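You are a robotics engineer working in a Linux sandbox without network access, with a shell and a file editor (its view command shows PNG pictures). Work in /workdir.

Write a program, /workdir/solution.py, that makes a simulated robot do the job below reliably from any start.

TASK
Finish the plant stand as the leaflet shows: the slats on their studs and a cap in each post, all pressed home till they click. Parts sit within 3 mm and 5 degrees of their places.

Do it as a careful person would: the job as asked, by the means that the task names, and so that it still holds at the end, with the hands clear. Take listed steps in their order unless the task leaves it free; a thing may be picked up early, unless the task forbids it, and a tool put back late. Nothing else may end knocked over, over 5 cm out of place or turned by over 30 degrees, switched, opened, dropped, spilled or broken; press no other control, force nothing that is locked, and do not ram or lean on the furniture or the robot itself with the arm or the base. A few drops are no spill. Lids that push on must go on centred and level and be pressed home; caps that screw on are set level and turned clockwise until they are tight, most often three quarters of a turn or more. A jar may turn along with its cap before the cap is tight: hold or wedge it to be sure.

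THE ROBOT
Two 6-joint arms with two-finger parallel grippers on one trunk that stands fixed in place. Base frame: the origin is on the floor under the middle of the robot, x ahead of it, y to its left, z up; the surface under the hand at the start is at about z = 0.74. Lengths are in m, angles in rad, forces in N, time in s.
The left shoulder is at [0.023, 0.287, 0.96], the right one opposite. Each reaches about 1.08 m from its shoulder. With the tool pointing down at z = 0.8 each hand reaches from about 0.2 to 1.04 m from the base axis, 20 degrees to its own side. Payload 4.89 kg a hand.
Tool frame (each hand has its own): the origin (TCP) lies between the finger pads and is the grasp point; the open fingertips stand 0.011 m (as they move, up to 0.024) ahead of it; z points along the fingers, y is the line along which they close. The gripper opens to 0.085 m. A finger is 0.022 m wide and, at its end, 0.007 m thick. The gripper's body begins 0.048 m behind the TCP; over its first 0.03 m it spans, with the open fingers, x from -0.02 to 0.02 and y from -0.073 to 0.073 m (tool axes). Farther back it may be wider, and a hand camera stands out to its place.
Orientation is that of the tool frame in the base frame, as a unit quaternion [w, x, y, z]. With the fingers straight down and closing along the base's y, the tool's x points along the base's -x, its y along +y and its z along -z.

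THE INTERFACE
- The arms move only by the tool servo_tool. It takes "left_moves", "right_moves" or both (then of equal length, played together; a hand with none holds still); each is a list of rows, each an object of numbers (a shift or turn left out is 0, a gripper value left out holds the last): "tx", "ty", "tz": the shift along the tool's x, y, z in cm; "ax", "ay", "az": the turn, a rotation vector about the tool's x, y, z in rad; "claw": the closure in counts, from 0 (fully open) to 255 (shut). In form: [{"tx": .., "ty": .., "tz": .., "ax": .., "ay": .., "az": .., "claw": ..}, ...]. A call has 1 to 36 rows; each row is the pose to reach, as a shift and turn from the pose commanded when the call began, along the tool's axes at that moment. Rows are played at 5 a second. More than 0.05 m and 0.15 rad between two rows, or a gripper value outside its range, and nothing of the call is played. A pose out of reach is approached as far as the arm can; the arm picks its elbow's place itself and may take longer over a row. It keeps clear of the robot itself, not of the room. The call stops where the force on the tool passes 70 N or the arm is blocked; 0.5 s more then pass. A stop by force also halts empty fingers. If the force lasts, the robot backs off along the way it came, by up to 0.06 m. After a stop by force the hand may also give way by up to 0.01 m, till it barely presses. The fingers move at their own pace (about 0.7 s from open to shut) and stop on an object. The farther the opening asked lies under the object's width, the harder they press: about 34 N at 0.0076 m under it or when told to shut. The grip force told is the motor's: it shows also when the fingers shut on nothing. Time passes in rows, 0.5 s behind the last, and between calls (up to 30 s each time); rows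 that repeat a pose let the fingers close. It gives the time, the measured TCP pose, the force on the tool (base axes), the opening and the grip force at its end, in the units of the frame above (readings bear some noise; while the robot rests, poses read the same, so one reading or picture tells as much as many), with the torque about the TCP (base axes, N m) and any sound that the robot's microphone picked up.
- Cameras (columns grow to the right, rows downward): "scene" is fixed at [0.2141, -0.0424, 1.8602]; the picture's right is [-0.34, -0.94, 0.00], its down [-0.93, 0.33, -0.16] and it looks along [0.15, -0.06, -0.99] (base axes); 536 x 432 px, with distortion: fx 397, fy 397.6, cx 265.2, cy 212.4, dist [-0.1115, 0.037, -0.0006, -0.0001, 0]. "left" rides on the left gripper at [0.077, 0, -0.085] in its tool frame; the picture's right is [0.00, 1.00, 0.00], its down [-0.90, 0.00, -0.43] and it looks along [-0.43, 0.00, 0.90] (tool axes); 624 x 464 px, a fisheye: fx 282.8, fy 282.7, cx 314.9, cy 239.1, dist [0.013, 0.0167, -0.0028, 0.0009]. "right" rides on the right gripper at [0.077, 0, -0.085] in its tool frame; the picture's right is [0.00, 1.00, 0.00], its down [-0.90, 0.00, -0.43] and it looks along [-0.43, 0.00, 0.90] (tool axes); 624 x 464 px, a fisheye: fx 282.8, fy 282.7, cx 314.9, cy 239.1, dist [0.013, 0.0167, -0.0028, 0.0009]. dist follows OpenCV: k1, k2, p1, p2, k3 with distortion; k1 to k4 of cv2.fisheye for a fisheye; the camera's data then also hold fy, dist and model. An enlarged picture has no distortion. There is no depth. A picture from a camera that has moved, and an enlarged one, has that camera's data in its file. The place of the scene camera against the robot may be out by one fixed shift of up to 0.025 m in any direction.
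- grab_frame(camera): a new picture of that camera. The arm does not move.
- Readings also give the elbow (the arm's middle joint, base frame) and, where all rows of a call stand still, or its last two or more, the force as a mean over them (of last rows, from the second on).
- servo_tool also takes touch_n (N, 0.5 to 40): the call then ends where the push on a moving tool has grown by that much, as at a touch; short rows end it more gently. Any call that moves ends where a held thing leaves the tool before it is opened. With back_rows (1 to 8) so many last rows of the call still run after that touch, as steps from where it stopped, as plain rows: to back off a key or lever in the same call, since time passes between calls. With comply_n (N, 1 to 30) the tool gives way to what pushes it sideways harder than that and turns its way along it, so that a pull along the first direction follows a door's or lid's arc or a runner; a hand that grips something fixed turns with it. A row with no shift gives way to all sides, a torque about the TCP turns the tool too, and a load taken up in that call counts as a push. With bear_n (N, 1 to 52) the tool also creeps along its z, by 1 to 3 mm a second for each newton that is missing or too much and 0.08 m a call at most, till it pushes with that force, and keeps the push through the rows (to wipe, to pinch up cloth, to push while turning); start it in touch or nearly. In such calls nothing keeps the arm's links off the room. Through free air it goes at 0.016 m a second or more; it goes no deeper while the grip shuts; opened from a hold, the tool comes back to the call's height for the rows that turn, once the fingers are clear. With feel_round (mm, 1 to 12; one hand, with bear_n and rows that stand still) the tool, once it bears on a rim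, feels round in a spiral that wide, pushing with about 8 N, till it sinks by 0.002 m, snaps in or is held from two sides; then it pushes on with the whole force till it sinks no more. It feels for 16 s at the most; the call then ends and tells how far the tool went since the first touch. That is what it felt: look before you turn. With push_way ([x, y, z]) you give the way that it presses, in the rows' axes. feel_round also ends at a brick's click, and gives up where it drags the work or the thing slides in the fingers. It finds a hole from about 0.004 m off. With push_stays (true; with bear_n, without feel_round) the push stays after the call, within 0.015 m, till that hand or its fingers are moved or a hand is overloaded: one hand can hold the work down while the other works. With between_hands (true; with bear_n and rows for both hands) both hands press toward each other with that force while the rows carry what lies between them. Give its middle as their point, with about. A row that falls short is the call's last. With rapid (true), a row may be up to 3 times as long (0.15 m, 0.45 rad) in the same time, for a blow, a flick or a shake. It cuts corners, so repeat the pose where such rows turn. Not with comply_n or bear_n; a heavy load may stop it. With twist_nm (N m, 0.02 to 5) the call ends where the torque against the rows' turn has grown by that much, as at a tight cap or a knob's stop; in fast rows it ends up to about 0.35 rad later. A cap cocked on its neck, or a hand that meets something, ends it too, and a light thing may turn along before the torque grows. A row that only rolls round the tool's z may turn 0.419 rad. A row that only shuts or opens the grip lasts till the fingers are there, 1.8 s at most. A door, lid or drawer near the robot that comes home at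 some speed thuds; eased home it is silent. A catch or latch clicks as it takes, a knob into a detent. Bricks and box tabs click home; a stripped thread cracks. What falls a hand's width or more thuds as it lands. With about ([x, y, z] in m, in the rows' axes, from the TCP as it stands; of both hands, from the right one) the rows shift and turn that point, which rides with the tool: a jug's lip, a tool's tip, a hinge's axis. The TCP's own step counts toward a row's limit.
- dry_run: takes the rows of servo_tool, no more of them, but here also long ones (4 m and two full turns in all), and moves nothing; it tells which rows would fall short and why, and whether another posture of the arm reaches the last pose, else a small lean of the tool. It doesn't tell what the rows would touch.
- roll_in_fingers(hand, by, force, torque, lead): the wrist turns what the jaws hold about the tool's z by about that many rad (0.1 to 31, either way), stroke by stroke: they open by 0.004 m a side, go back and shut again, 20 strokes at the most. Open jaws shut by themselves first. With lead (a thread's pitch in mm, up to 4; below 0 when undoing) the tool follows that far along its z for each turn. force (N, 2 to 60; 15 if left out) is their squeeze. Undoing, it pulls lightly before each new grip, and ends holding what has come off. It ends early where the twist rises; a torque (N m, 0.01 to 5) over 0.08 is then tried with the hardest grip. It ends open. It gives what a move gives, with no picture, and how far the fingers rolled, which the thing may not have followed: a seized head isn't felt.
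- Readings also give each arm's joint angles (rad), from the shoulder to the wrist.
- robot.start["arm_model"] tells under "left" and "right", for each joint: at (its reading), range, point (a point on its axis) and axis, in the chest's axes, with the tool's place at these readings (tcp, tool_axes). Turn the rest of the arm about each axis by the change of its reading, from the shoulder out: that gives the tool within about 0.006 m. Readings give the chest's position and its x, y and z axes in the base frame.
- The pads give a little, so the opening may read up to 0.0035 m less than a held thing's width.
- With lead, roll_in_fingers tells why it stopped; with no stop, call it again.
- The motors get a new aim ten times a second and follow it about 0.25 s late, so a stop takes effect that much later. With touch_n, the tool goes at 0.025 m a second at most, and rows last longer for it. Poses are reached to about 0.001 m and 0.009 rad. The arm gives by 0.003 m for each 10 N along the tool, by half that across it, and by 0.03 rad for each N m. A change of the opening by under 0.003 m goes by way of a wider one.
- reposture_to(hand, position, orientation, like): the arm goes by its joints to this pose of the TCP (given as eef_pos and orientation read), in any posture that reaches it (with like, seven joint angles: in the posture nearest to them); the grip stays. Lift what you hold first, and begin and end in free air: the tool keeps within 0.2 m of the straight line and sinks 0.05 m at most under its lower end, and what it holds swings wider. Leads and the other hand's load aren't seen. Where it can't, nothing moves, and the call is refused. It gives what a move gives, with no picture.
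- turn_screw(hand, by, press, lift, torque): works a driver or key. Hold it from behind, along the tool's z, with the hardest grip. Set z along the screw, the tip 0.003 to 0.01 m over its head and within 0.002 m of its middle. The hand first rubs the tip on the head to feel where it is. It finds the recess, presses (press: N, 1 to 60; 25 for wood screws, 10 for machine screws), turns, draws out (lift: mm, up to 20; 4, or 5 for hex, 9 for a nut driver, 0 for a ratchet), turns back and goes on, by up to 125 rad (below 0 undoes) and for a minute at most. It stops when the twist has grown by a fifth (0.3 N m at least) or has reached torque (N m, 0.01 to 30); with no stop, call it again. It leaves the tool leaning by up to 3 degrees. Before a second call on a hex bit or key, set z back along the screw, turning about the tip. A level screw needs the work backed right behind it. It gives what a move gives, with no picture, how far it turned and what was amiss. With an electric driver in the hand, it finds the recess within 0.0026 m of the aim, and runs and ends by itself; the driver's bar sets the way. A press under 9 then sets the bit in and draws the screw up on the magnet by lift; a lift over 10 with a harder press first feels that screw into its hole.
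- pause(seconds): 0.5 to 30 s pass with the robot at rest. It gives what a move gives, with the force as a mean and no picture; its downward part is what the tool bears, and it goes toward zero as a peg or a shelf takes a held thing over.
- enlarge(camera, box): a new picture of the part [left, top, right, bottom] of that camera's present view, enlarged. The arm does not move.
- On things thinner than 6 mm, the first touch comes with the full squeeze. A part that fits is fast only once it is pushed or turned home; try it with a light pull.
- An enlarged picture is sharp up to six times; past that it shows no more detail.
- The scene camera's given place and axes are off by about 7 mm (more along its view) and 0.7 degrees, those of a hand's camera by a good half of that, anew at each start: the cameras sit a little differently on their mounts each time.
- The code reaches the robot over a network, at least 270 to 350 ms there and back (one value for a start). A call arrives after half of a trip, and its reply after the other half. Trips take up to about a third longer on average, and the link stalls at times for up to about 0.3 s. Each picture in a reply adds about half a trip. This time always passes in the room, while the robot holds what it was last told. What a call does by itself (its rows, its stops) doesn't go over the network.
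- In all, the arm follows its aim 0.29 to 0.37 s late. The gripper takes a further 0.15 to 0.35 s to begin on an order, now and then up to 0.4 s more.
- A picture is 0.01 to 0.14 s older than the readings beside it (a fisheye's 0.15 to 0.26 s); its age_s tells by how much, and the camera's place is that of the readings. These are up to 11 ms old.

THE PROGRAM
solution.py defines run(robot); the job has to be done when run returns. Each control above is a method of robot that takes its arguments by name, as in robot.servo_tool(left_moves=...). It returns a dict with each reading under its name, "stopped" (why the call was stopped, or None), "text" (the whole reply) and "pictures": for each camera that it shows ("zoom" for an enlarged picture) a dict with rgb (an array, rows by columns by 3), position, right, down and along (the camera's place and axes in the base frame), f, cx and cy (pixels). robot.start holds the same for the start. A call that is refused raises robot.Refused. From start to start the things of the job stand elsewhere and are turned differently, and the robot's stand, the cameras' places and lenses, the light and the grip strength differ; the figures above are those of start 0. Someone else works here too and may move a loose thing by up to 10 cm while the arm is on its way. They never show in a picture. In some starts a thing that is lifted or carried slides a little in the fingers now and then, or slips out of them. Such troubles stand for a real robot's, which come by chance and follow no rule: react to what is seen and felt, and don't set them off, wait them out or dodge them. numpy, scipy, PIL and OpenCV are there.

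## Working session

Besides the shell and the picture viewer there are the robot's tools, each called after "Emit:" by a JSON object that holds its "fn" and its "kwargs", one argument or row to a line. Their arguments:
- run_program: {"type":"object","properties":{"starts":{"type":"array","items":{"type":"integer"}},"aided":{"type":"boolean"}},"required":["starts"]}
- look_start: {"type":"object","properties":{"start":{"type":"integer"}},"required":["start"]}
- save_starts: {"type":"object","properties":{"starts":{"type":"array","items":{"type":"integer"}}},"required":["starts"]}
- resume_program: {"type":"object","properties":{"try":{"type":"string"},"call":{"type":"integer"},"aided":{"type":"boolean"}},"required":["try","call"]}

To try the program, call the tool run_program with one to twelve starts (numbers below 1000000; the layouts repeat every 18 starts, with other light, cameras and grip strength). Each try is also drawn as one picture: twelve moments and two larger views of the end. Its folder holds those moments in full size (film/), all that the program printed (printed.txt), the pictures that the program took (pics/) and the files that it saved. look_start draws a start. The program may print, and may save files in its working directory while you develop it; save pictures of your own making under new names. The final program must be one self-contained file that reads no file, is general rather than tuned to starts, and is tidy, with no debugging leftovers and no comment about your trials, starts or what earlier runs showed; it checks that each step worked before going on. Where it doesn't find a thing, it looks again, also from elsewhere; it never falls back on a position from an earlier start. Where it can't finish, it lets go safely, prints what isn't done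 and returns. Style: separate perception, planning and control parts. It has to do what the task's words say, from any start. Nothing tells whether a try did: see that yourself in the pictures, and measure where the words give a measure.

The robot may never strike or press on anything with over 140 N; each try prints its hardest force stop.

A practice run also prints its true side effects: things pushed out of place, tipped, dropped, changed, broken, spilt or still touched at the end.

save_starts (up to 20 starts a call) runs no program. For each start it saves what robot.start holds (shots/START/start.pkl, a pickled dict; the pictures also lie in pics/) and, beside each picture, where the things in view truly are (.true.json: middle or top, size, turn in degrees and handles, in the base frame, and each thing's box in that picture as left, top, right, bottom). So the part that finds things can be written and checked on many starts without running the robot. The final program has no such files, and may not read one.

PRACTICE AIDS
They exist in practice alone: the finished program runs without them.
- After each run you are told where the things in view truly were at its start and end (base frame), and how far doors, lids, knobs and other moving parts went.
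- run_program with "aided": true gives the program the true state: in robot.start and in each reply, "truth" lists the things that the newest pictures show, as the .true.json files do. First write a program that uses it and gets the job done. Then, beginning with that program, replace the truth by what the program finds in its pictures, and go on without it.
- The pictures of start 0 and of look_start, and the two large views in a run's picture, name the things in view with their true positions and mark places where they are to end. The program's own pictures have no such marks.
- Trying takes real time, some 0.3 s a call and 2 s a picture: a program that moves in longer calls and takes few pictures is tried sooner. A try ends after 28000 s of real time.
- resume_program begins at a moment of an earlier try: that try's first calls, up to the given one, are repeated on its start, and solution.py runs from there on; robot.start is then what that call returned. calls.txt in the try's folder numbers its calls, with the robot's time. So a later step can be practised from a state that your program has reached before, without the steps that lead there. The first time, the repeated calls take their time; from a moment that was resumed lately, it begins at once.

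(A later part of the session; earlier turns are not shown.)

```bash
cd /workdir; python3 -c "
import json,pickle
for s in range(18,36):
    th={}
    for c in ['scene','left','right']:
        for t in json.load(open(f'shots/{s}/pics/000_{c}.true.json'))['things']:
            th[(t['name'],tuple(t['centre']))]=t
    d=pickle.load(open(f'shots/{s}/start.pkl','rb'))
    print('---',s,'L',d['left_eef_pos'],'R',d['right_eef_pos'], d['pictures']['left']['f'],d['pictures']['right']['f'],d['pictures']['left']['rgb'].shape,d['pictures']['scene']['f'],d['pictures']['scene']['position'])
    if s<24:
      for n in ['wooden slat','square tube cap']:
        print(' ',n[-4:],' '.join('(%.3f %.3f %.3f %d%s)'%(*t['centre'],t['yaw'],'' if t['tilt']==0 else ' T%d'%t['tilt']) for t in th.values() if t['name']==n))
    for t in th.values():
        if t['name'] in ['stand frame']: print('  ',t['name'],t['centre'],t['size'],t['yaw'])
"
```

```text
--- 18 L [0.4674, 0.0811, 1.146] R [0.5101, -0.4157, 1.1002] 282.8 282.8 (464, 624, 3) 524.7 [-0.038   0.732   1.8994]
  slat (0.490 0.235 0.757 -90) (0.490 0.300 0.757 -90) (0.490 0.365 0.757 -90) (0.490 -0.255 0.757 -90) (0.490 -0.320 0.757 -90) (0.490 -0.385 0.757 -90)
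   cap (0.301 -0.040 0.761 174) (0.308 0.213 0.761 25) (0.534 0.419 0.751 -169) (0.318 -0.324 0.761 8) (0.404 -0.435 0.751 116) (0.341 -0.437 0.751 93)
   stand frame [0.48, -0.01, 0.823] [0.365, 0.215, 0.147] -90.0
--- 19 L [0.5231, 0.2014, 1.0621] R [0.6926, -0.3033, 1.056] 282.8 282.8 (464, 624, 3) 415.2 [0.4055 0.7952 1.4359]
  slat (0.852 0.214 0.757 94) (0.840 0.300 0.757 -90) (0.730 0.365 0.757 -94) (0.840 -0.255 0.757 -90) (0.840 -0.320 0.757 -90) (0.864 -0.448 0.747 -87)
   cap (0.644 -0.011 0.761 131) (0.804 0.440 0.751 -47) (0.627 0.432 0.751 163) (0.682 -0.089 0.761 -24) (0.613 -0.309 0.751 14) (0.705 -0.436 0.751 31)
   stand frame [0.83, -0.01, 0.823] [0.365, 0.215, 0.147] -90.0
--- 20 L [0.6401, 0.3189, 1.109] R [0.6638, -0.2228, 1.0605] 282.8 282.8 (464, 624, 3) 436.9 [ 0.39   -0.834   1.4238]
  slat (0.540 0.235 0.757 -90) (0.590 0.300 0.757 -96) (0.540 0.365 0.757 -90) (0.540 -0.255 0.757 -90) (0.540 -0.320 0.757 -90) (0.540 -0.385 0.757 -90)
   cap (0.574 0.433 0.751 89) (0.352 0.319 0.761 -70) (0.371 0.428 0.752 9 T77) (0.310 -0.122 0.752 92 T77) (0.570 -0.459 0.751 -107) (0.621 -0.435 0.751 -151)
   stand frame [0.53, -0.01, 0.823] [0.365, 0.215, 0.147] -90.0
--- 21 L [0.6259, 0.1952, 1.1043] R [0.5811, -0.3324, 1.1492] 282.8 282.8 (464, 624, 3) 444.5 [0.2121 0.7538 1.5207]
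  slat (0.640 0.335 0.757 -90) (0.640 0.400 0.757 -90) (0.690 0.520 0.754 -76 T10) (0.640 -0.155 0.757 -90) (0.640 -0.220 0.757 -90) (0.640 -0.285 0.757 -90)
   cap (0.411 -0.008 0.752 72 T77) (0.546 0.488 0.761 -76) (0.467 0.204 0.761 132) (0.706 -0.346 0.751 175) (0.504 -0.223 0.761 -90) (0.418 -0.322 0.752 6 T77)
   stand frame [0.63, 0.09, 0.823] [0.365, 0.215, 0.147] -90.0
--- 22 L [0.5586, 0.3632, 1.0854] R [0.5563, -0.0695, 1.0547] 282.8 282.8 (464, 624, 3) 451.8 [0.267  0.7963 1.4114]
  slat (0.490 0.235 0.757 -90) (0.490 0.300 0.757 -90) (0.490 0.365 0.757 -90) (0.321 -0.129 0.757 13) (0.490 -0.320 0.757 -90) (0.490 -0.385 0.757 -90)
   cap (0.463 0.411 0.751 -1) (0.333 0.422 0.752 -22 T77) (0.268 0.268 0.751 2) (0.298 0.020 0.761 -179) (0.508 -0.449 0.752 112 T77) (0.414 -0.440 0.751 41)
   stand frame [0.48, -0.01, 0.823] [0.365, 0.215, 0.147] -90.0
--- 23 L [0.626, 0.1817, 1.0905] R [0.5863, -0.3115, 1.142] 282.8 282.8 (464, 624, 3) 393.9 [ 0.0705 -0.7781  1.434 ]
  slat (0.490 0.235 0.757 -90) (0.490 0.300 0.757 -90) (0.490 0.365 0.757 -90) (0.490 -0.255 0.757 -90) (0.481 -0.360 0.757 -75) (0.471 -0.439 0.747 89)
   cap (0.299 0.110 0.761 -76) (0.326 0.056 0.761 -178) (0.353 0.230 0.761 -118) (0.266 -0.173 0.752 98 T77) (0.287 -0.470 0.751 74 T180) (0.261 -0.263 0.752 -163 T77)
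   stand frame [0.48, -0.01, 0.823] [0.365, 0.215, 0.147] -90.0
--- 24 L [0.5253, 0.1958, 1.0912] R [0.646, -0.255, 1.0792] 282.8 282.8 (464, 624, 3) 388.7 [0.884  0.5662 1.6474]
   stand frame [0.721, -0.099, 0.823] [0.365, 0.215, 0.147] -135.0
--- 25 L [0.6282, 0.3655, 1.1261] R [0.5392, -0.1528, 1.1068] 282.8 282.8 (464, 624, 3) 430.0 [ 0.1155 -0.1749  1.874 ]
   stand frame [0.43, 0.04, 0.823] [0.365, 0.215, 0.147] -90.0
--- 26 L [0.6106, 0.251, 1.1082] R [0.5217, -0.2052, 1.1357] 282.8 282.8 (464, 624, 3) 491.2 [0.1647 0.2762 1.8285]
   stand frame [0.53, -0.01, 0.823] [0.365, 0.215, 0.147] -90.0
--- 27 L [0.5532, 0.0918, 1.067] R [0.5381, -0.48, 1.0546] 282.8 282.8 (464, 624, 3) 524.7 [-0.0213  0.0707  2.1423]
   stand frame [0.53, -0.11, 0.823] [0.365, 0.215, 0.147] -90.0
--- 28 L [0.5668, 0.2315, 1.1122] R [0.516, -0.219, 1.0944] 282.8 282.8 (464, 624, 3) 499.8 [0.0516 0.6892 1.4471]
   stand frame [0.53, -0.01, 0.823] [0.365, 0.215, 0.147] -90.0
--- 29 L [0.5134, 0.2251, 1.1189] R [0.5182, -0.2134, 1.1136] 282.8 282.8 (464, 624, 3) 424.9 [0.9251 0.7611 1.5324]
   stand frame [0.721, -0.099, 0.823] [0.365, 0.215, 0.147] -135.0
--- 30 L [0.6407, 0.2725, 1.0552] R [0.5792, -0.2216, 1.1045] 282.8 282.8 (464, 624, 3) 449.4 [0.1882 0.0612 1.8815]
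   stand frame [0.48, 0.04, 0.823] [0.365, 0.215, 0.147] -90.0
--- 31 L [0.5843, 0.2607, 1.0483] R [0.5334, -0.1729, 1.0493] 282.8 282.8 (464, 624, 3) 524.7 [ 0.0944 -1.0072  1.7284]
   stand frame [0.53, -0.01, 0.823] [0.365, 0.215, 0.147] -90.0
--- 32 L [0.5159, 0.3115, 1.0766] R [0.5254, -0.1951, 1.1023] 282.8 282.8 (464, 624, 3) 524.7 [ 0.1465 -0.9367  1.5978]
   stand frame [0.53, 0.09, 0.823] [0.365, 0.215, 0.147] -90.0
--- 33 L [0.515, 0.2214, 1.123] R [0.587, -0.21, 1.0648] 282.8 282.8 (464, 624, 3) 425.4 [ 0.6619 -0.8267  1.4438]
--- 34 L [0.5537, 0.36, 1.1362] R [0.5486, -0.1146, 1.1138] 282.8 282.8 (464, 624, 3) 425.2 [ 0.2505 -0.7248  1.5338]
   stand frame [0.43, -0.01, 0.823] [0.365, 0.215, 0.147] -90.0
--- 35 L [0.5436, 0.1369, 1.0946] R [0.5097, -0.2329, 1.1307] 282.8 282.8 (464, 624, 3) 460.5 [0.1591 0.7404 1.5087]
   stand frame [0.48, 0.04, 0.823] [0.365, 0.215, 0.147] -90.0
```

View /workdir/runs/003_start5/pics/000_right.png

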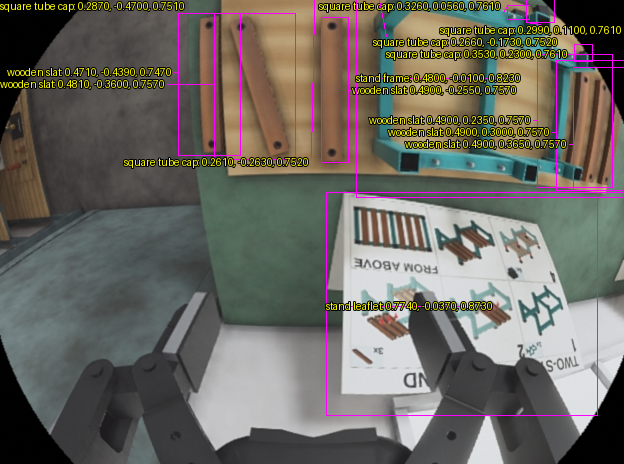

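```bash
mkdir -p /workdir/dev; cd /workdir; cat > dev/base.py <<'EOF'
import numpy as np, cv2, pickle
from scipy.spatial.transform import Rotation as Rot
def q2R(q): return Rot.from_quat([q[1],q[2],q[3],q[0]]).as_matrix()
def R2q(R):
    q=Rot.from_matrix(R).as_quat(); return [q[3],q[0],q[1],q[2]]
def down(yaw):
    return Rot.from_euler('z',yaw).as_matrix()@np.diag([-1.,1,-1])
class Arm:
    def __init__(s,robot,side):
        s.r=robot; s.side=side; s.take(robot.start); s.p=s.mp.copy(); s.R=s.mR.copy(); s.claw=0
    def take(s,o):
        s.o=o; s.mp=np.array(o[s.side+'_eef_pos']); s.mR=q2R(o[s.side+'_orientation']); s.f=np.array(o[s.side+'_contact_force']); s.w=o[s.side+'_width']
    def row(s,p,R,claw=None):
        t=s.R.T@(p-s.p)*100; a=Rot.from_matrix(s.R.T@R).as_rotvec()
        d=dict(tx=t[0],ty=t[1],tz=t[2],ax=a[0],ay=a[1],az=a[2])
        if claw is not None: d['claw']=claw
        return {k:float(v) for k,v in d.items()}
    def go(s,p=None,R=None,claw=None,step=0.045,hold=0,**kw):
        p=s.p if p is None else np.array(p,float); R=s.R if R is None else R
        rv=Rot.from_matrix(s.R.T@R).as_rotvec()
        n=max(1,int(np.ceil(max(np.linalg.norm(p-s.p)/step,np.linalg.norm(rv)/0.14))))
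        P=[(s.p+(p-s.p)*i/n, s.R@Rot.from_rotvec(rv*i/n).as_matrix()) for i in range(1,n+1)]+[(p,R)]*hold
        while P:
            c,P=P[:36],P[36:]
            o=s.r.servo_tool(**{s.side+'_moves':[s.row(a,b,claw) for a,b in c]},**kw)
            s.take(o)
            if o['stopped'] or kw: s.p=s.mp.copy(); s.R=s.mR.copy()
            else: s.p,s.R=c[-1]
            if o['stopped']: break
        return o
def save(name,pic):
    cv2.imwrite(name+'.png',pic['rgb'][:,:,::-1]); pickle.dump(pic,open(name+'.pkl','wb'))
EOF
cat > dev/e1.py <<'EOF'
def run(robot):
    o=robot.enlarge(camera='scene',box=[180,20,370,135]); save('leaf',o['pictures']['zoom'])
    print(o['text']); print({k:(v if k!='rgb' else v.shape) for k,v in o['pictures']['zoom'].items()})
    o=robot.enlarge(camera='scene',box=[185,45,275,130]); save('leaf1',o['pictures']['zoom'])
    o=robot.enlarge(camera='scene',box=[265,45,355,130]); save('leaf2',o['pictures']['zoom'])
    A=Arm(robot,'right')
    o=A.go([0.40,-0.10,1.0],down(0),hold=1); print(o['text']); print(o.keys(), o['pictures'].keys())
    o=robot.grab_frame(camera='right'); save('a',o['pictures']['right']); print(o['text'])
    o=robot.enlarge(camera='right',box=[160,0,470,230]); save('az',o['pictures']['zoom'])
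    print(o['text']); print({k:(v if k!='rgb' else v.shape) for k,v in o['pictures']['zoom'].items()})
    o=A.go([0.40,-0.32,0.88],down(0),hold=1)
    o=robot.grab_frame(camera='right'); save('b',o['pictures']['right'])
    o=A.go([0.40,-0.40,0.81],down(0),hold=1)
    o=robot.grab_frame(camera='right'); save('c',o['pictures']['right'])
    o=A.go([0.40,-0.40,1.0],down(0),hold=1)
    o=A.go([0.24,0.03,0.95],down(0),hold=1)
    o=A.go([0.215,0.055,0.82],down(0),hold=1); print(o['text'])
    o=robot.grab_frame(camera='right'); save('d',o['pictures']['right'])
    o=robot.enlarge(camera='right',box=[215,130,415,280]); save('dz',o['pictures']['zoom'])
    o=A.go([0.24,0.03,0.95],down(0),hold=1)
EOF
cat dev/base.py dev/e1.py > solution.py
```

```text
(no output)
```

Emit:
{"fn": "run_program", "kwargs": {
  "starts": [16],
  "aided": true
}}

```text
start 16: the program ran to its end; ended at 22 s after 16 calls; force stops 0; side effects: none; picture: runs/004_start16/film.png
truly, at the start (base frame, m): wooden slat middle [0.44, 0.235, 0.757], turned -90.0 degrees; wooden slat middle [0.44, 0.3, 0.757], turned -90.0 degrees; wooden slat middle [0.414, 0.397, 0.757], turned -90.0 degrees; wooden slat middle [0.44, -0.255, 0.757], turned -90.0 degrees; wooden slat middle [0.44, -0.32, 0.757], turned -90.0 degrees; wooden slat middle [0.44, -0.385, 0.757], turned -90.0 degrees; square tube cap middle [0.258, 0.154, 0.761], turned -98.0 degrees; square tube cap middle [0.211, 0.039, 0.752], turned 103.0 degrees; square tube cap middle [0.254, 0.36, 0.761], turned 172.0 degrees; square tube cap middle [0.219, 0.072, 0.752], turned -169.0 degrees; square tube cap middle [0.402, -0.443, 0.751], turned 40.0 degrees; square tube cap middle [0.248, -0.26, 0.761], turned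 -29.0 degrees; stand leaflet middle [0.733, -0.007, 0.873], turned -87.0 degrees; stand frame middle [0.43, -0.01, 0.823], turned -90.0 degrees; red tape gun middle [0.414, 0.564, 0.769], turned 10.0 degrees; stand parts board middle [0.405, -0.01, 0.745], turned -90.0 degrees
truly, at the end (base frame, m): wooden slat middle [0.44, 0.235, 0.757], turned -90.0 degrees; wooden slat middle [0.44, 0.3, 0.757], turned -90.0 degrees; wooden slat middle [0.414, 0.397, 0.757], turned -90.0 degrees; wooden slat middle [0.44, -0.255, 0.757], turned -90.0 degrees; wooden slat middle [0.44, -0.32, 0.757], turned -90.0 degrees; wooden slat middle [0.44, -0.385, 0.757], turned -90.0 degrees; square tube cap middle [0.258, 0.154, 0.761], turned -98.0 degrees; square tube cap middle [0.211, 0.039, 0.752], turned 103.0 degrees; square tube cap middle [0.254, 0.36, 0.761], turned 172.0 degrees; square tube cap middle [0.219, 0.072, 0.752], turned -169.0 degrees; square tube cap middle [0.402, -0.443, 0.751], turned 40.0 degrees; square tube cap middle [0.248, -0.26, 0.761], turned -29.0 degrees; stand frame middle [0.43, -0.01, 0.823], turned -90.0 degrees; stand parts board middle [0.405, -0.01, 0.745], turned -90.0 degrees; stand leaflet middle [0.733, -0.007, 0.873], turned -87.0 degrees; red tape gun middle [0.414, 0.564, 0.769], turned 10.0 degrees
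array([-0.9751, -0.0692, -0.2106]), 'along': array([ 0.2101,  0.0149, -0.9776]), 'f': 1124.6, 'cx': 239.9, 'cy': 594.2, 'age_s': 0.054, 'rgb': (434, 536, 3)}
clock: 4.1
left_eef_pos: [0.6502, 0.3365, 1.0451]
left_orientation: [0.0, 0.0, 1.0, 0.0]
left_contact_force: [0.1, -0.4, 0.2]
left_ft_torque: [-0.02, 0.0, -0.02]
left_width: 0.0852
left_finger_force: 0.0
left_joint angles: [-0.087, 0.234, 0.0, 1.559, 1.792, 1.571, -0.086]
left_elbow: [0.1594, 0.4222, 1.3761]
right_eef_pos: [0.4009, -0.1001, 1.0009]
right_orientation: [0.0, 0.0, 1.0, 0.0]
right_contact_force: [0.4, 0.3, 0.4]
right_ft_torque: [0.0, -0.02, -0.03]
right_width: 0.0853
right_finger_force: 0.0
right_joint angles: [0.463, -0.042, 0.0, 1.981, 1.941, 1.571, 0.464]
right_elbow: [0.0403, -0.4219, 1.3833]
right joints allow a turn about the tool's z of: [2.443, -3.491]
chest position: [-0.0002, -0.0, 0.96]
chest axes: [[1.0, 0.0, 0.0], [0.0, 1.0, 0.0], [0.0, 0.0, 1.0]]
dict_keys(['stopped', 'text', 'clock', 'left_eef_pos', 'left_orientation', 'left_contact_force', 'left_ft_torque', 'left_width', 'left_finger_force', 'left_joint angles', 'left_elbow', 'right_eef_pos', 'right_orientation', 'right_contact_force', 'right_ft_torque', 'right_width', 'right_finger_force', 'right_joint angles', 'right_elbow', "right joints allow a turn about the tool's z of", 'chest position', 'chest axes', 'truth', 'pictures']) dict_keys([])
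taken
1.36 times; it has an f, cx and cy of its own
{'position': array([ 0.3251, -0.0996,  1.0849]), 'right': array([8.e-04, 1.e+00, 7.e-04]), 'down': array([ 0.9023, -0.0011,  0.4312]), 'along': array([ 4.312e-01,  3.000e-04, -9.023e-01]), 'f': 383.2, 'cx': 311.6, 'cy': 558.8, 'age_s': 0.22, 'rgb': (624, 624, 3)}
clock: 18.5
left_eef_pos: [0.6503, 0.3365, 1.0451]
left_orientation: [0.0, 0.0, 1.0, 0.0]
left_contact_force: [-0.7, -1.2, 0.5]
left_ft_torque: [0.01, -0.01, 0.01]
left_width: 0.0852
left_finger_force: 0.0
left_joint angles: [-0.087, 0.234, 0.0, 1.559, 1.792, 1.571, -0.086]
left_elbow: [0.1594, 0.4222, 1.3761]
right_eef_pos: [0.2151, 0.0551, 0.8203]
right_orientation: [0.0, 0.0, 1.0, -0.001]
right_contact_force: [0.1, 0.2, 0.1]
right_ft_torque: [0.0, -0.01, 0.0]
right_width: 0.0853
right_finger_force: 0.0
right_joint angles: [0.984, 0.314, 0.0, 2.135, 2.447, 1.571, 0.984]
right_elbow: [0.1257, -0.3067, 1.3648]
right joints allow a turn about the tool's z of: [1.92, -4.014]
chest position: [-0.0002, -0.0, 0.96]
chest axes: [[1.0, 0.0, 0.0], [0.0, 1.0, 0.0], [0.0, 0.0, 1.0]]
```

```bash
cd /workdir; ls -R runs/004_start16; cat runs/004_start16/calls.txt; head -c 1500 runs/004_start16/printed.txt
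```

```text
runs/004_start16:
a.pkl
a.png
az.pkl
az.png
b.pkl
b.png
c.pkl
c.png
calls.txt
d.pkl
d.png
dz.pkl
dz.png
film
film.png
leaf.pkl
leaf.png
leaf1.pkl
leaf1.png
leaf2.pkl
leaf2.png
pics
printed.txt
solution.py

runs/004_start16/film:
00_0s.png
01_0s.png
02_5s.png
03_5s.png
04_5s.png
05_10s.png
06_10s.png
07_17s.png
08_17s.png
09_17s.png
10_22s.png
11_22s.png

runs/004_start16/pics:
000_left.json
000_left.png
000_right.json
000_right.png
000_scene.json
000_scene.png
001_zoom.json
001_zoom.png
002_zoom.json
002_zoom.png
003_zoom.json
003_zoom.png
005_right.json
005_right.png
006_zoom.json
006_zoom.png
009_right.json
009_right.png
012_right.json
012_right.png
017_right.json
017_right.png
018_zoom.json
018_zoom.png
1 0.2 s enlarge
2 0.8 s enlarge
3 1.4 s enlarge
4 4.1 s servo_tool
5 4.5 s grab_frame
6 5.2 s enlarge
7 7.8 s servo_tool
8 8.2 s grab_frame
9 10.3 s servo_tool
10 10.6 s grab_frame
11 13.1 s servo_tool
12 16.6 s servo_tool
13 18.5 s servo_tool
14 18.9 s grab_frame
15 19.4 s enlarge
16 21.5 s servo_tool
2.74 times; it has an f, cx and cy of its own
{'position': array([ 0.1393, -0.0374,  1.8515]), 'right': array([ 0.0708, -0.9975,  0.    ]), 'down': array([-0.9751, -0.0692, -0.2106]), 'along': array([ 0.2101,  0.0149, -0.9776]), 'f': 1124.6, 'cx': 239.9, 'cy': 594.2, 'age_s': 0.054, 'rgb': (434, 536, 3)}
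clock: 4.1
left_eef_pos: [0.6502, 0.3365, 1.0451]
left_orientation: [0.0, 0.0, 1.0, 0.0]
left_contact_force: [0.1, -0.4, 0.2]
left_ft_torque: [-0.02, 0.0, -0.02]
left_width: 0.0852
left_finger_force: 0.0
left_joint angles: [-0.087, 0.234, 0.0, 1.559, 1.792, 1.571, -0.086]
left_elbow: [0.1594, 0.4222, 1.3761]
right_eef_pos: [0.4009, -0.1001, 1.0009]
right_orientation: [0.0, 0.0, 1.0, 0.0]
right_contact_force: [0.4, 0.3, 0.4]
right_ft_torque: [0.0, -0.02, -0.03]
right_width: 0.0853
right_finger_force: 0.0
right_joint angles: [0.463, -0.042, 0.0, 1.981, 1.941, 1.571, 0.464]
right_elbow: [0.0403, -0.4219, 1.3833]
right joints allow a turn about the tool's z of: [2.443, -3.491]
chest position: [-0.0002, -0.0, 0.96]
chest axes: [[1.0, 0.0, 0.0], [0.0, 1.0, 0.0], [0.0, 0.0, 1.0]]
dict_keys(['stopped', 'text', 'clock', 'left_eef_pos', 'left_orientation', 'left_contact_force', 'left_ft_torque', 'left_width', 'left_finger_force', 'left_joint angles', 'left_elbow', 'right_eef_pos', 'right_orientation', 'right_contact_force', 'right_ft_torque', 'right_width', 'right_finger_force', 'right_joint angles', 'right_elbow', "right joints allow a turn about the tool's z of", 'chest position', 'c
```

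View /workdir/runs/004_start16/leaf.png

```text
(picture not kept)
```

View /workdir/runs/004_start16/leaf1.png

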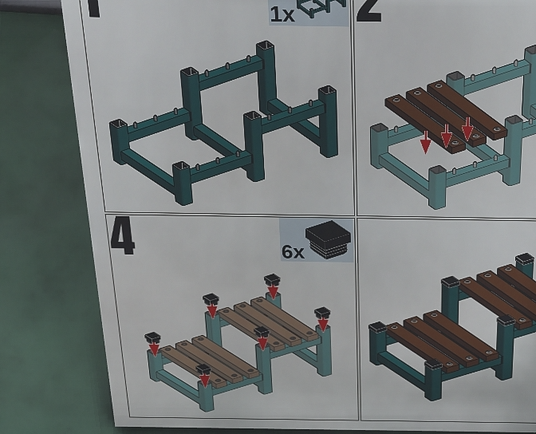

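View /workdir/runs/004_start16/leaf2.png

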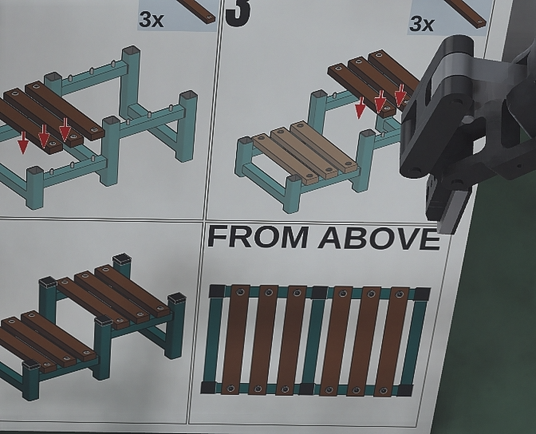

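```bash
cd /workdir; cat > dev/tile.py <<'EOF'
import sys
from PIL import Image
out=sys.argv[1]; n=int(sys.argv[2]); ims=[Image.open(f) for f in sys.argv[3:]]
w=max(i.width for i in ims); h=max(i.height for i in ims)
W=Image.new('RGB',(w*n,h*((len(ims)+n-1)//n)))
for k,i in enumerate(ims): W.paste(i,((k%n)*w,(k//n)*h))
W.save(out)
EOF
cd runs/004_start16; python3 ../../dev/tile.py ../../pics/t.png 3 a.png b.png c.png az.png d.png dz.png
```

```text
(no output)
```

View /workdir/pics/t.png

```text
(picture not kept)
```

```bash
cd /workdir; cat >> dev/base.py <<'EOF'
def fproj(pic,P):
    P=np.atleast_2d(P)-pic['position']; X=np.stack([P@pic['right'],P@pic['down'],P@pic['along']],-1)
    if pic.get('model')=='fisheye':
        r=np.hypot(X[:,0],X[:,1])+1e-12; t=np.arctan2(r,X[:,2]); k=pic['dist']
        td=t*(1+k[0]*t**2+k[1]*t**4+k[2]*t**6+k[3]*t**8)
        return np.stack([pic['cx']+pic['f']*td*X[:,0]/r,pic['cy']+pic['fy']*td*X[:,1]/r],-1)
    return np.stack([pic['cx']+pic['f']*X[:,0]/X[:,2],pic['cy']+pic['f']*X[:,1]/X[:,2]],-1)
def handpic(A):
    p0=A.r.start['pictures'][A.side]; R0=q2R(A.r.start[A.side+'_orientation']); t0=np.array(A.r.start[A.side+'_eef_pos'])
    d=dict(p0); T=A.mR@R0.T
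    d['position']=A.mp+T@(p0['position']-t0)
    for k in ('right','down','along'): d[k]=T@p0[k]
    return d
def zoom(A,P,rad,name):
    d=handpic(A); u=fproj(d,P)[0]; h=max(rad/np.linalg.norm(np.array(P)-d['position'])*283,30)
    box=[int(max(0,u[0]-h)),int(max(0,u[1]-h)),int(min(624,u[0]+h)),int(min(464,u[1]+h))]
    o=A.r.enlarge(camera=A.side,box=box); z=o['pictures']['zoom']; z['tp']=A.mp.copy(); z['tR']=A.mR.copy(); z['box']=box; z['truth']=o.get('truth'); save(name,z); return z
def full(A,name):
    o=A.r.grab_frame(camera=A.side); z=o['pictures'][A.side]; z['tp']=A.mp.copy(); z['tR']=A.mR.copy(); z['truth']=o.get('truth'); save(name,z); return z
def tilt(yaw,t): return down(yaw)@Rot.from_euler('y',t).as_matrix()
def viewpose(target,dist,yaw,t):
    R=tilt(yaw,t); al=R@np.array([-0.43,0,0.903]); cam=np.array(target)-dist*al
    return cam-R@np.array([0.077,0,-0.085]),R
EOF
cat > dev/e2.py <<'EOF'
def run(robot):
    A=Arm(robot,'right'); L=Arm(robot,'left')
    L.go([0.5,0.55,1.15],down(0))
    C=np.array([0.48,-0.01,0.86])
    k=0
    for yaw,t,d in [(0,0.44,0.33),(0.9,0.44,0.33),(1.57,0.3,0.33),(1.57,0,0.33),(-0.9,0.3,0.33),(0,0,0.36)]:
        p,R=viewpose(C,d,yaw,t)
        o=A.go(p,R,hold=3); print(k,p,o['stopped'],A.mp-p)
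        zoom(A,C,0.2,'f%d'%k)
        if k in (0,3):
            for j,(dx,dy) in enumerate([(-.095,-.085),(.095,-.085),(-.095,.085),(.095,.085)]):
                zoom(A,C+[dx,dy,0.02 if dy<0 else -0.04],0.1,'f%d_%d'%(k,j))
        k+=1
    print(robot.start['truth'][:2])
    p,R=viewpose([0.385,-0.10,0.88],0.17,0,-0.5); A.go(p+[0,0,0.05],R); A.go(p,R,hold=3); zoom(A,[0.385,-0.10,0.88],0.03,'stud'); zoom(A,[0.385,-0.18,0.89],0.03,'post')
    A.go(p+[0,0,0.1],down(0))
    p,R=viewpose([0.395,-0.32,0.765],0.16,0,0.2); A.go(p+[0,0,0.15],R);A.go(p,R,hold=3); zoom(A,[0.395,-0.32,0.765],0.025,'hole')
    p,R=viewpose([0.318,-0.324,0.761],0.15,0,-0.5); A.go(p+[0,0,0.02],R,hold=3); zoom(A,[0.318,-0.324,0.761],0.025,'cap')
    A.go(p+[0,0,0.2],down(0))
EOF
cat dev/base.py dev/e2.py > solution.py
```

```text
(no output)
```

Emit:
{"fn": "run_program", "kwargs": {
  "starts": [0],
  "aided": true
}}

```text
start 0: the program ran to its end; ended at 44 s after 32 calls; force stops 0; side effects: none; picture: runs/005_start0/film.png
truly, at the start (base frame, m): wooden slat middle [0.49, 0.235, 0.757], turned -90.0 degrees; wooden slat middle [0.49, 0.3, 0.757], turned -90.0 degrees; wooden slat middle [0.49, 0.365, 0.757], turned -90.0 degrees; wooden slat middle [0.49, -0.255, 0.757], turned -90.0 degrees; wooden slat middle [0.49, -0.32, 0.757], turned -90.0 degrees; wooden slat middle [0.49, -0.385, 0.757], turned -90.0 degrees; square tube cap middle [0.301, -0.04, 0.761], turned 174.0 degrees; square tube cap middle [0.308, 0.213, 0.761], turned 25.0 degrees; square tube cap middle [0.534, 0.419, 0.751], turned -169.0 degrees; square tube cap middle [0.318, -0.324, 0.761], turned 8.0 degrees; square tube cap middle [0.404, -0.435, 0.751], turned 116.0 degrees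; square tube cap middle [0.341, -0.437, 0.751], turned 93.0 degrees; stand frame middle [0.48, -0.01, 0.823], turned -90.0 degrees; stand leaflet middle [0.773, 0.093, 0.873], turned -79.0 degrees; stand parts board middle [0.455, -0.01, 0.745], turned -90.0 degrees
truly, at the end (base frame, m): wooden slat middle [0.49, 0.235, 0.757], turned -90.0 degrees; wooden slat middle [0.49, 0.3, 0.757], turned -90.0 degrees; wooden slat middle [0.49, 0.365, 0.757], turned -90.0 degrees; wooden slat middle [0.49, -0.255, 0.757], turned -90.0 degrees; wooden slat middle [0.49, -0.32, 0.757], turned -90.0 degrees; wooden slat middle [0.49, -0.385, 0.757], turned -90.0 degrees; square tube cap middle [0.301, -0.04, 0.761], turned 174.0 degrees; square tube cap middle [0.308, 0.213, 0.761], turned 25.0 degrees; square tube cap middle [0.534, 0.419, 0.751], turned -169.0 degrees; square tube cap middle [0.318, -0.324, 0.761], turned 8.0 degrees; square tube cap middle [0.404, -0.435, 0.751], turned 116.0 degrees; square tube cap middle [0.341, -0.437, 0.751], turned 93.0 degrees; stand frame middle [0.48, -0.01, 0.823], turned -90.0 degrees; red tape gun middle [0.464, 0.564, 0.769], turned 10.0 degrees; stand parts board middle [0.455, -0.01, 0.745], turned -90.0 degrees
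0 [ 0.51200246 -0.01        1.08034653] None [-0.00160246 -0.0006      0.00115347]
1 [0.49989305 0.01506839 1.08034653] None [-0.00059305 -0.00016839  0.00035347]
2 [ 0.48000075 -0.00905849  1.08265638] None [-0.00060075 -0.00014151  0.00014362]
3 [ 0.47994832 -0.07489998  1.07299   ] None [ 1.51681604e-04 -2.05777239e-08 -7.90000000e-04]
4 [ 0.48058525 -0.01073751  1.08265638] None [ 0.00011475  0.00013751 -0.00025638]
5 [ 0.4022  -0.01     1.10008] None [-1.e-04 -4.e-04 -8.e-05]
[{'name': 'wooden slat', 'centre': [0.49, 0.235, 0.757], 'size': [0.03, 0.216, 0.015], 'yaw': -90.0, 'tilt': 0, 'foot_top_z': [0.75, 0.765]}, {'name': 'wooden slat', 'centre': [0.49, 0.3, 0.757], 'size': [0.03, 0.216, 0.015], 'yaw': -90.0, 'tilt': 0, 'foot_top_z': [0.75, 0.765]}]
```

```bash
cd /workdir/runs/005_start0; python3 ../../dev/tile.py ../../pics/t.png 2 stud.png post.png hole.png cap.png;  python3 ../../dev/tile.py ../../pics/t2.png 3 f0.png f1.png f2.png f3.png f0_0.png f0_2.png; python3 -c "
import pickle,glob
for f in sorted(glob.glob('*.pkl')):
    z=pickle.load(open(f,'rb')); print(f,z['box'],z['rgb'].shape,z['f'],z['cx'],z['cy'],z['tR'].T@(z['position']-z['tp']), z['along']@z['tR'])
"
```

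```text
cap.pkl [263, 126, 360, 223] (624, 624, 3) 1688.8 334.1 720.4 [ 0.07616233 -0.00034868 -0.08406717] [-4.28068596e-01  1.92005731e-04  9.03754297e-01]
f0.pkl [143, 68, 486, 411] (624, 624, 3) 392.4 312.7 310.9 [ 7.59922967e-02 -1.54270909e-05 -8.45677280e-02] [-4.29702567e-01 -2.52559345e-04  9.03000244e-01]
f0_0.pkl [156, 72, 325, 242] (624, 624, 3) 817.7 587.5 614.3 [ 7.59922967e-02 -1.54270909e-05 -8.45677280e-02] [-4.29793363e-01 -4.52275251e-04  9.02957004e-01]
f0_1.pkl [157, 237, 325, 406] (624, 624, 3) 824.0 587.2 6.5 [ 7.59922967e-02 -1.54270909e-05 -8.45677280e-02] [-4.29702784e-01 -4.52557344e-04  9.02999376e-01]
f0_2.pkl [304, 96, 449, 241] (624, 624, 3) 1030.0 44.7 616.5 [ 7.59922967e-02 -1.54270909e-05 -8.45677280e-02] [-4.29702784e-01 -4.52557344e-04  9.02999376e-01]
f0_3.pkl [305, 236, 449, 381] (624, 624, 3) 1033.0 42.3 11.8 [ 7.59922967e-02 -1.54270909e-05 -8.45677280e-02] [-4.29793363e-01 -4.52275251e-04  9.02957004e-01]
f1.pkl [142, 67, 485, 411] (624, 624, 3) 390.3 315.1 312.1 [ 0.0768372  -0.00032438 -0.08437061] [-0.43057663  0.00130885  0.90257736]
f2.pkl [143, 66, 487, 410] (624, 624, 3) 390.3 311.6 314.4 [ 0.07677382 -0.00067995 -0.08387567] [-0.43026651  0.0012827   0.90262534]
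f3.pkl [142, 67, 487, 411] (624, 624, 3) 389.4 312.8 312.1 [ 0.07713644 -0.00071787 -0.08408213] [-4.31253561e-01  8.16341670e-04  9.02283658e-01]
f3_0.pkl [313, 77, 503, 267] (624, 624, 3) 699.7 5.2 538.2 [ 0.07713616 -0.00071787 -0.08398213] [-0.43135299  0.00091662  0.90218338]
f3_1.pkl [127, 77, 317, 268] (624, 624, 3) 700.1 617.9 536.7 [ 0.07713616 -0.00071787 -0.08398213] [-0.43135299  0.00091662  0.90218338]
f3_2.pkl [312, 212, 448, 348] (624, 624, 3) 1145.8 12.1 120.9 [ 0.07713616 -0.00071787 -0.08398213] [-4.31353560e-01  8.16624554e-04  9.02283375e-01]
f3_3.pkl [181, 212, 317, 348] (624, 624, 3) 1143.9 615.1 120.9 [ 0.07713616 -0.00071787 -0.08398213] [-4.31353277e-01  8.16624154e-04  9.02183376e-01]
f4.pkl [142, 66, 487, 410] (624, 624, 3) 388.7 312.8 314.4 [ 0.07641458  0.00013675 -0.08459393] [-4.29079236e-01 -2.71410315e-04  9.03232786e-01]
f5.pkl [157, 82, 472, 397] (624, 624, 3) 448.2 312.8 310.9 [ 0.07593739 -0.0003     -0.08419693] [-4.29216181e-01  4.00000000e-04  9.03190368e-01]
hole.pkl [271, 193, 360, 282] (624, 624, 3) 1950.7 307.5 323.1 [ 0.07635128 -0.0003     -0.08407248] [-0.42990784  0.0016      0.90292976]
post.pkl [139, 204, 232, 298] (624, 624, 3) 1485.8 1071.9 238.1 [ 0.0763332  -0.00023536 -0.08399742] [-4.28702738e-01  5.91573735e-05  9.03426233e-01]
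stud.pkl [265, 188, 365, 289] (624, 624, 3) 1711.6 311.0 315.7 [ 0.0763332  -0.00023536 -0.08399742] [-4.28702738e-01  5.91573735e-05  9.03426233e-01]
```

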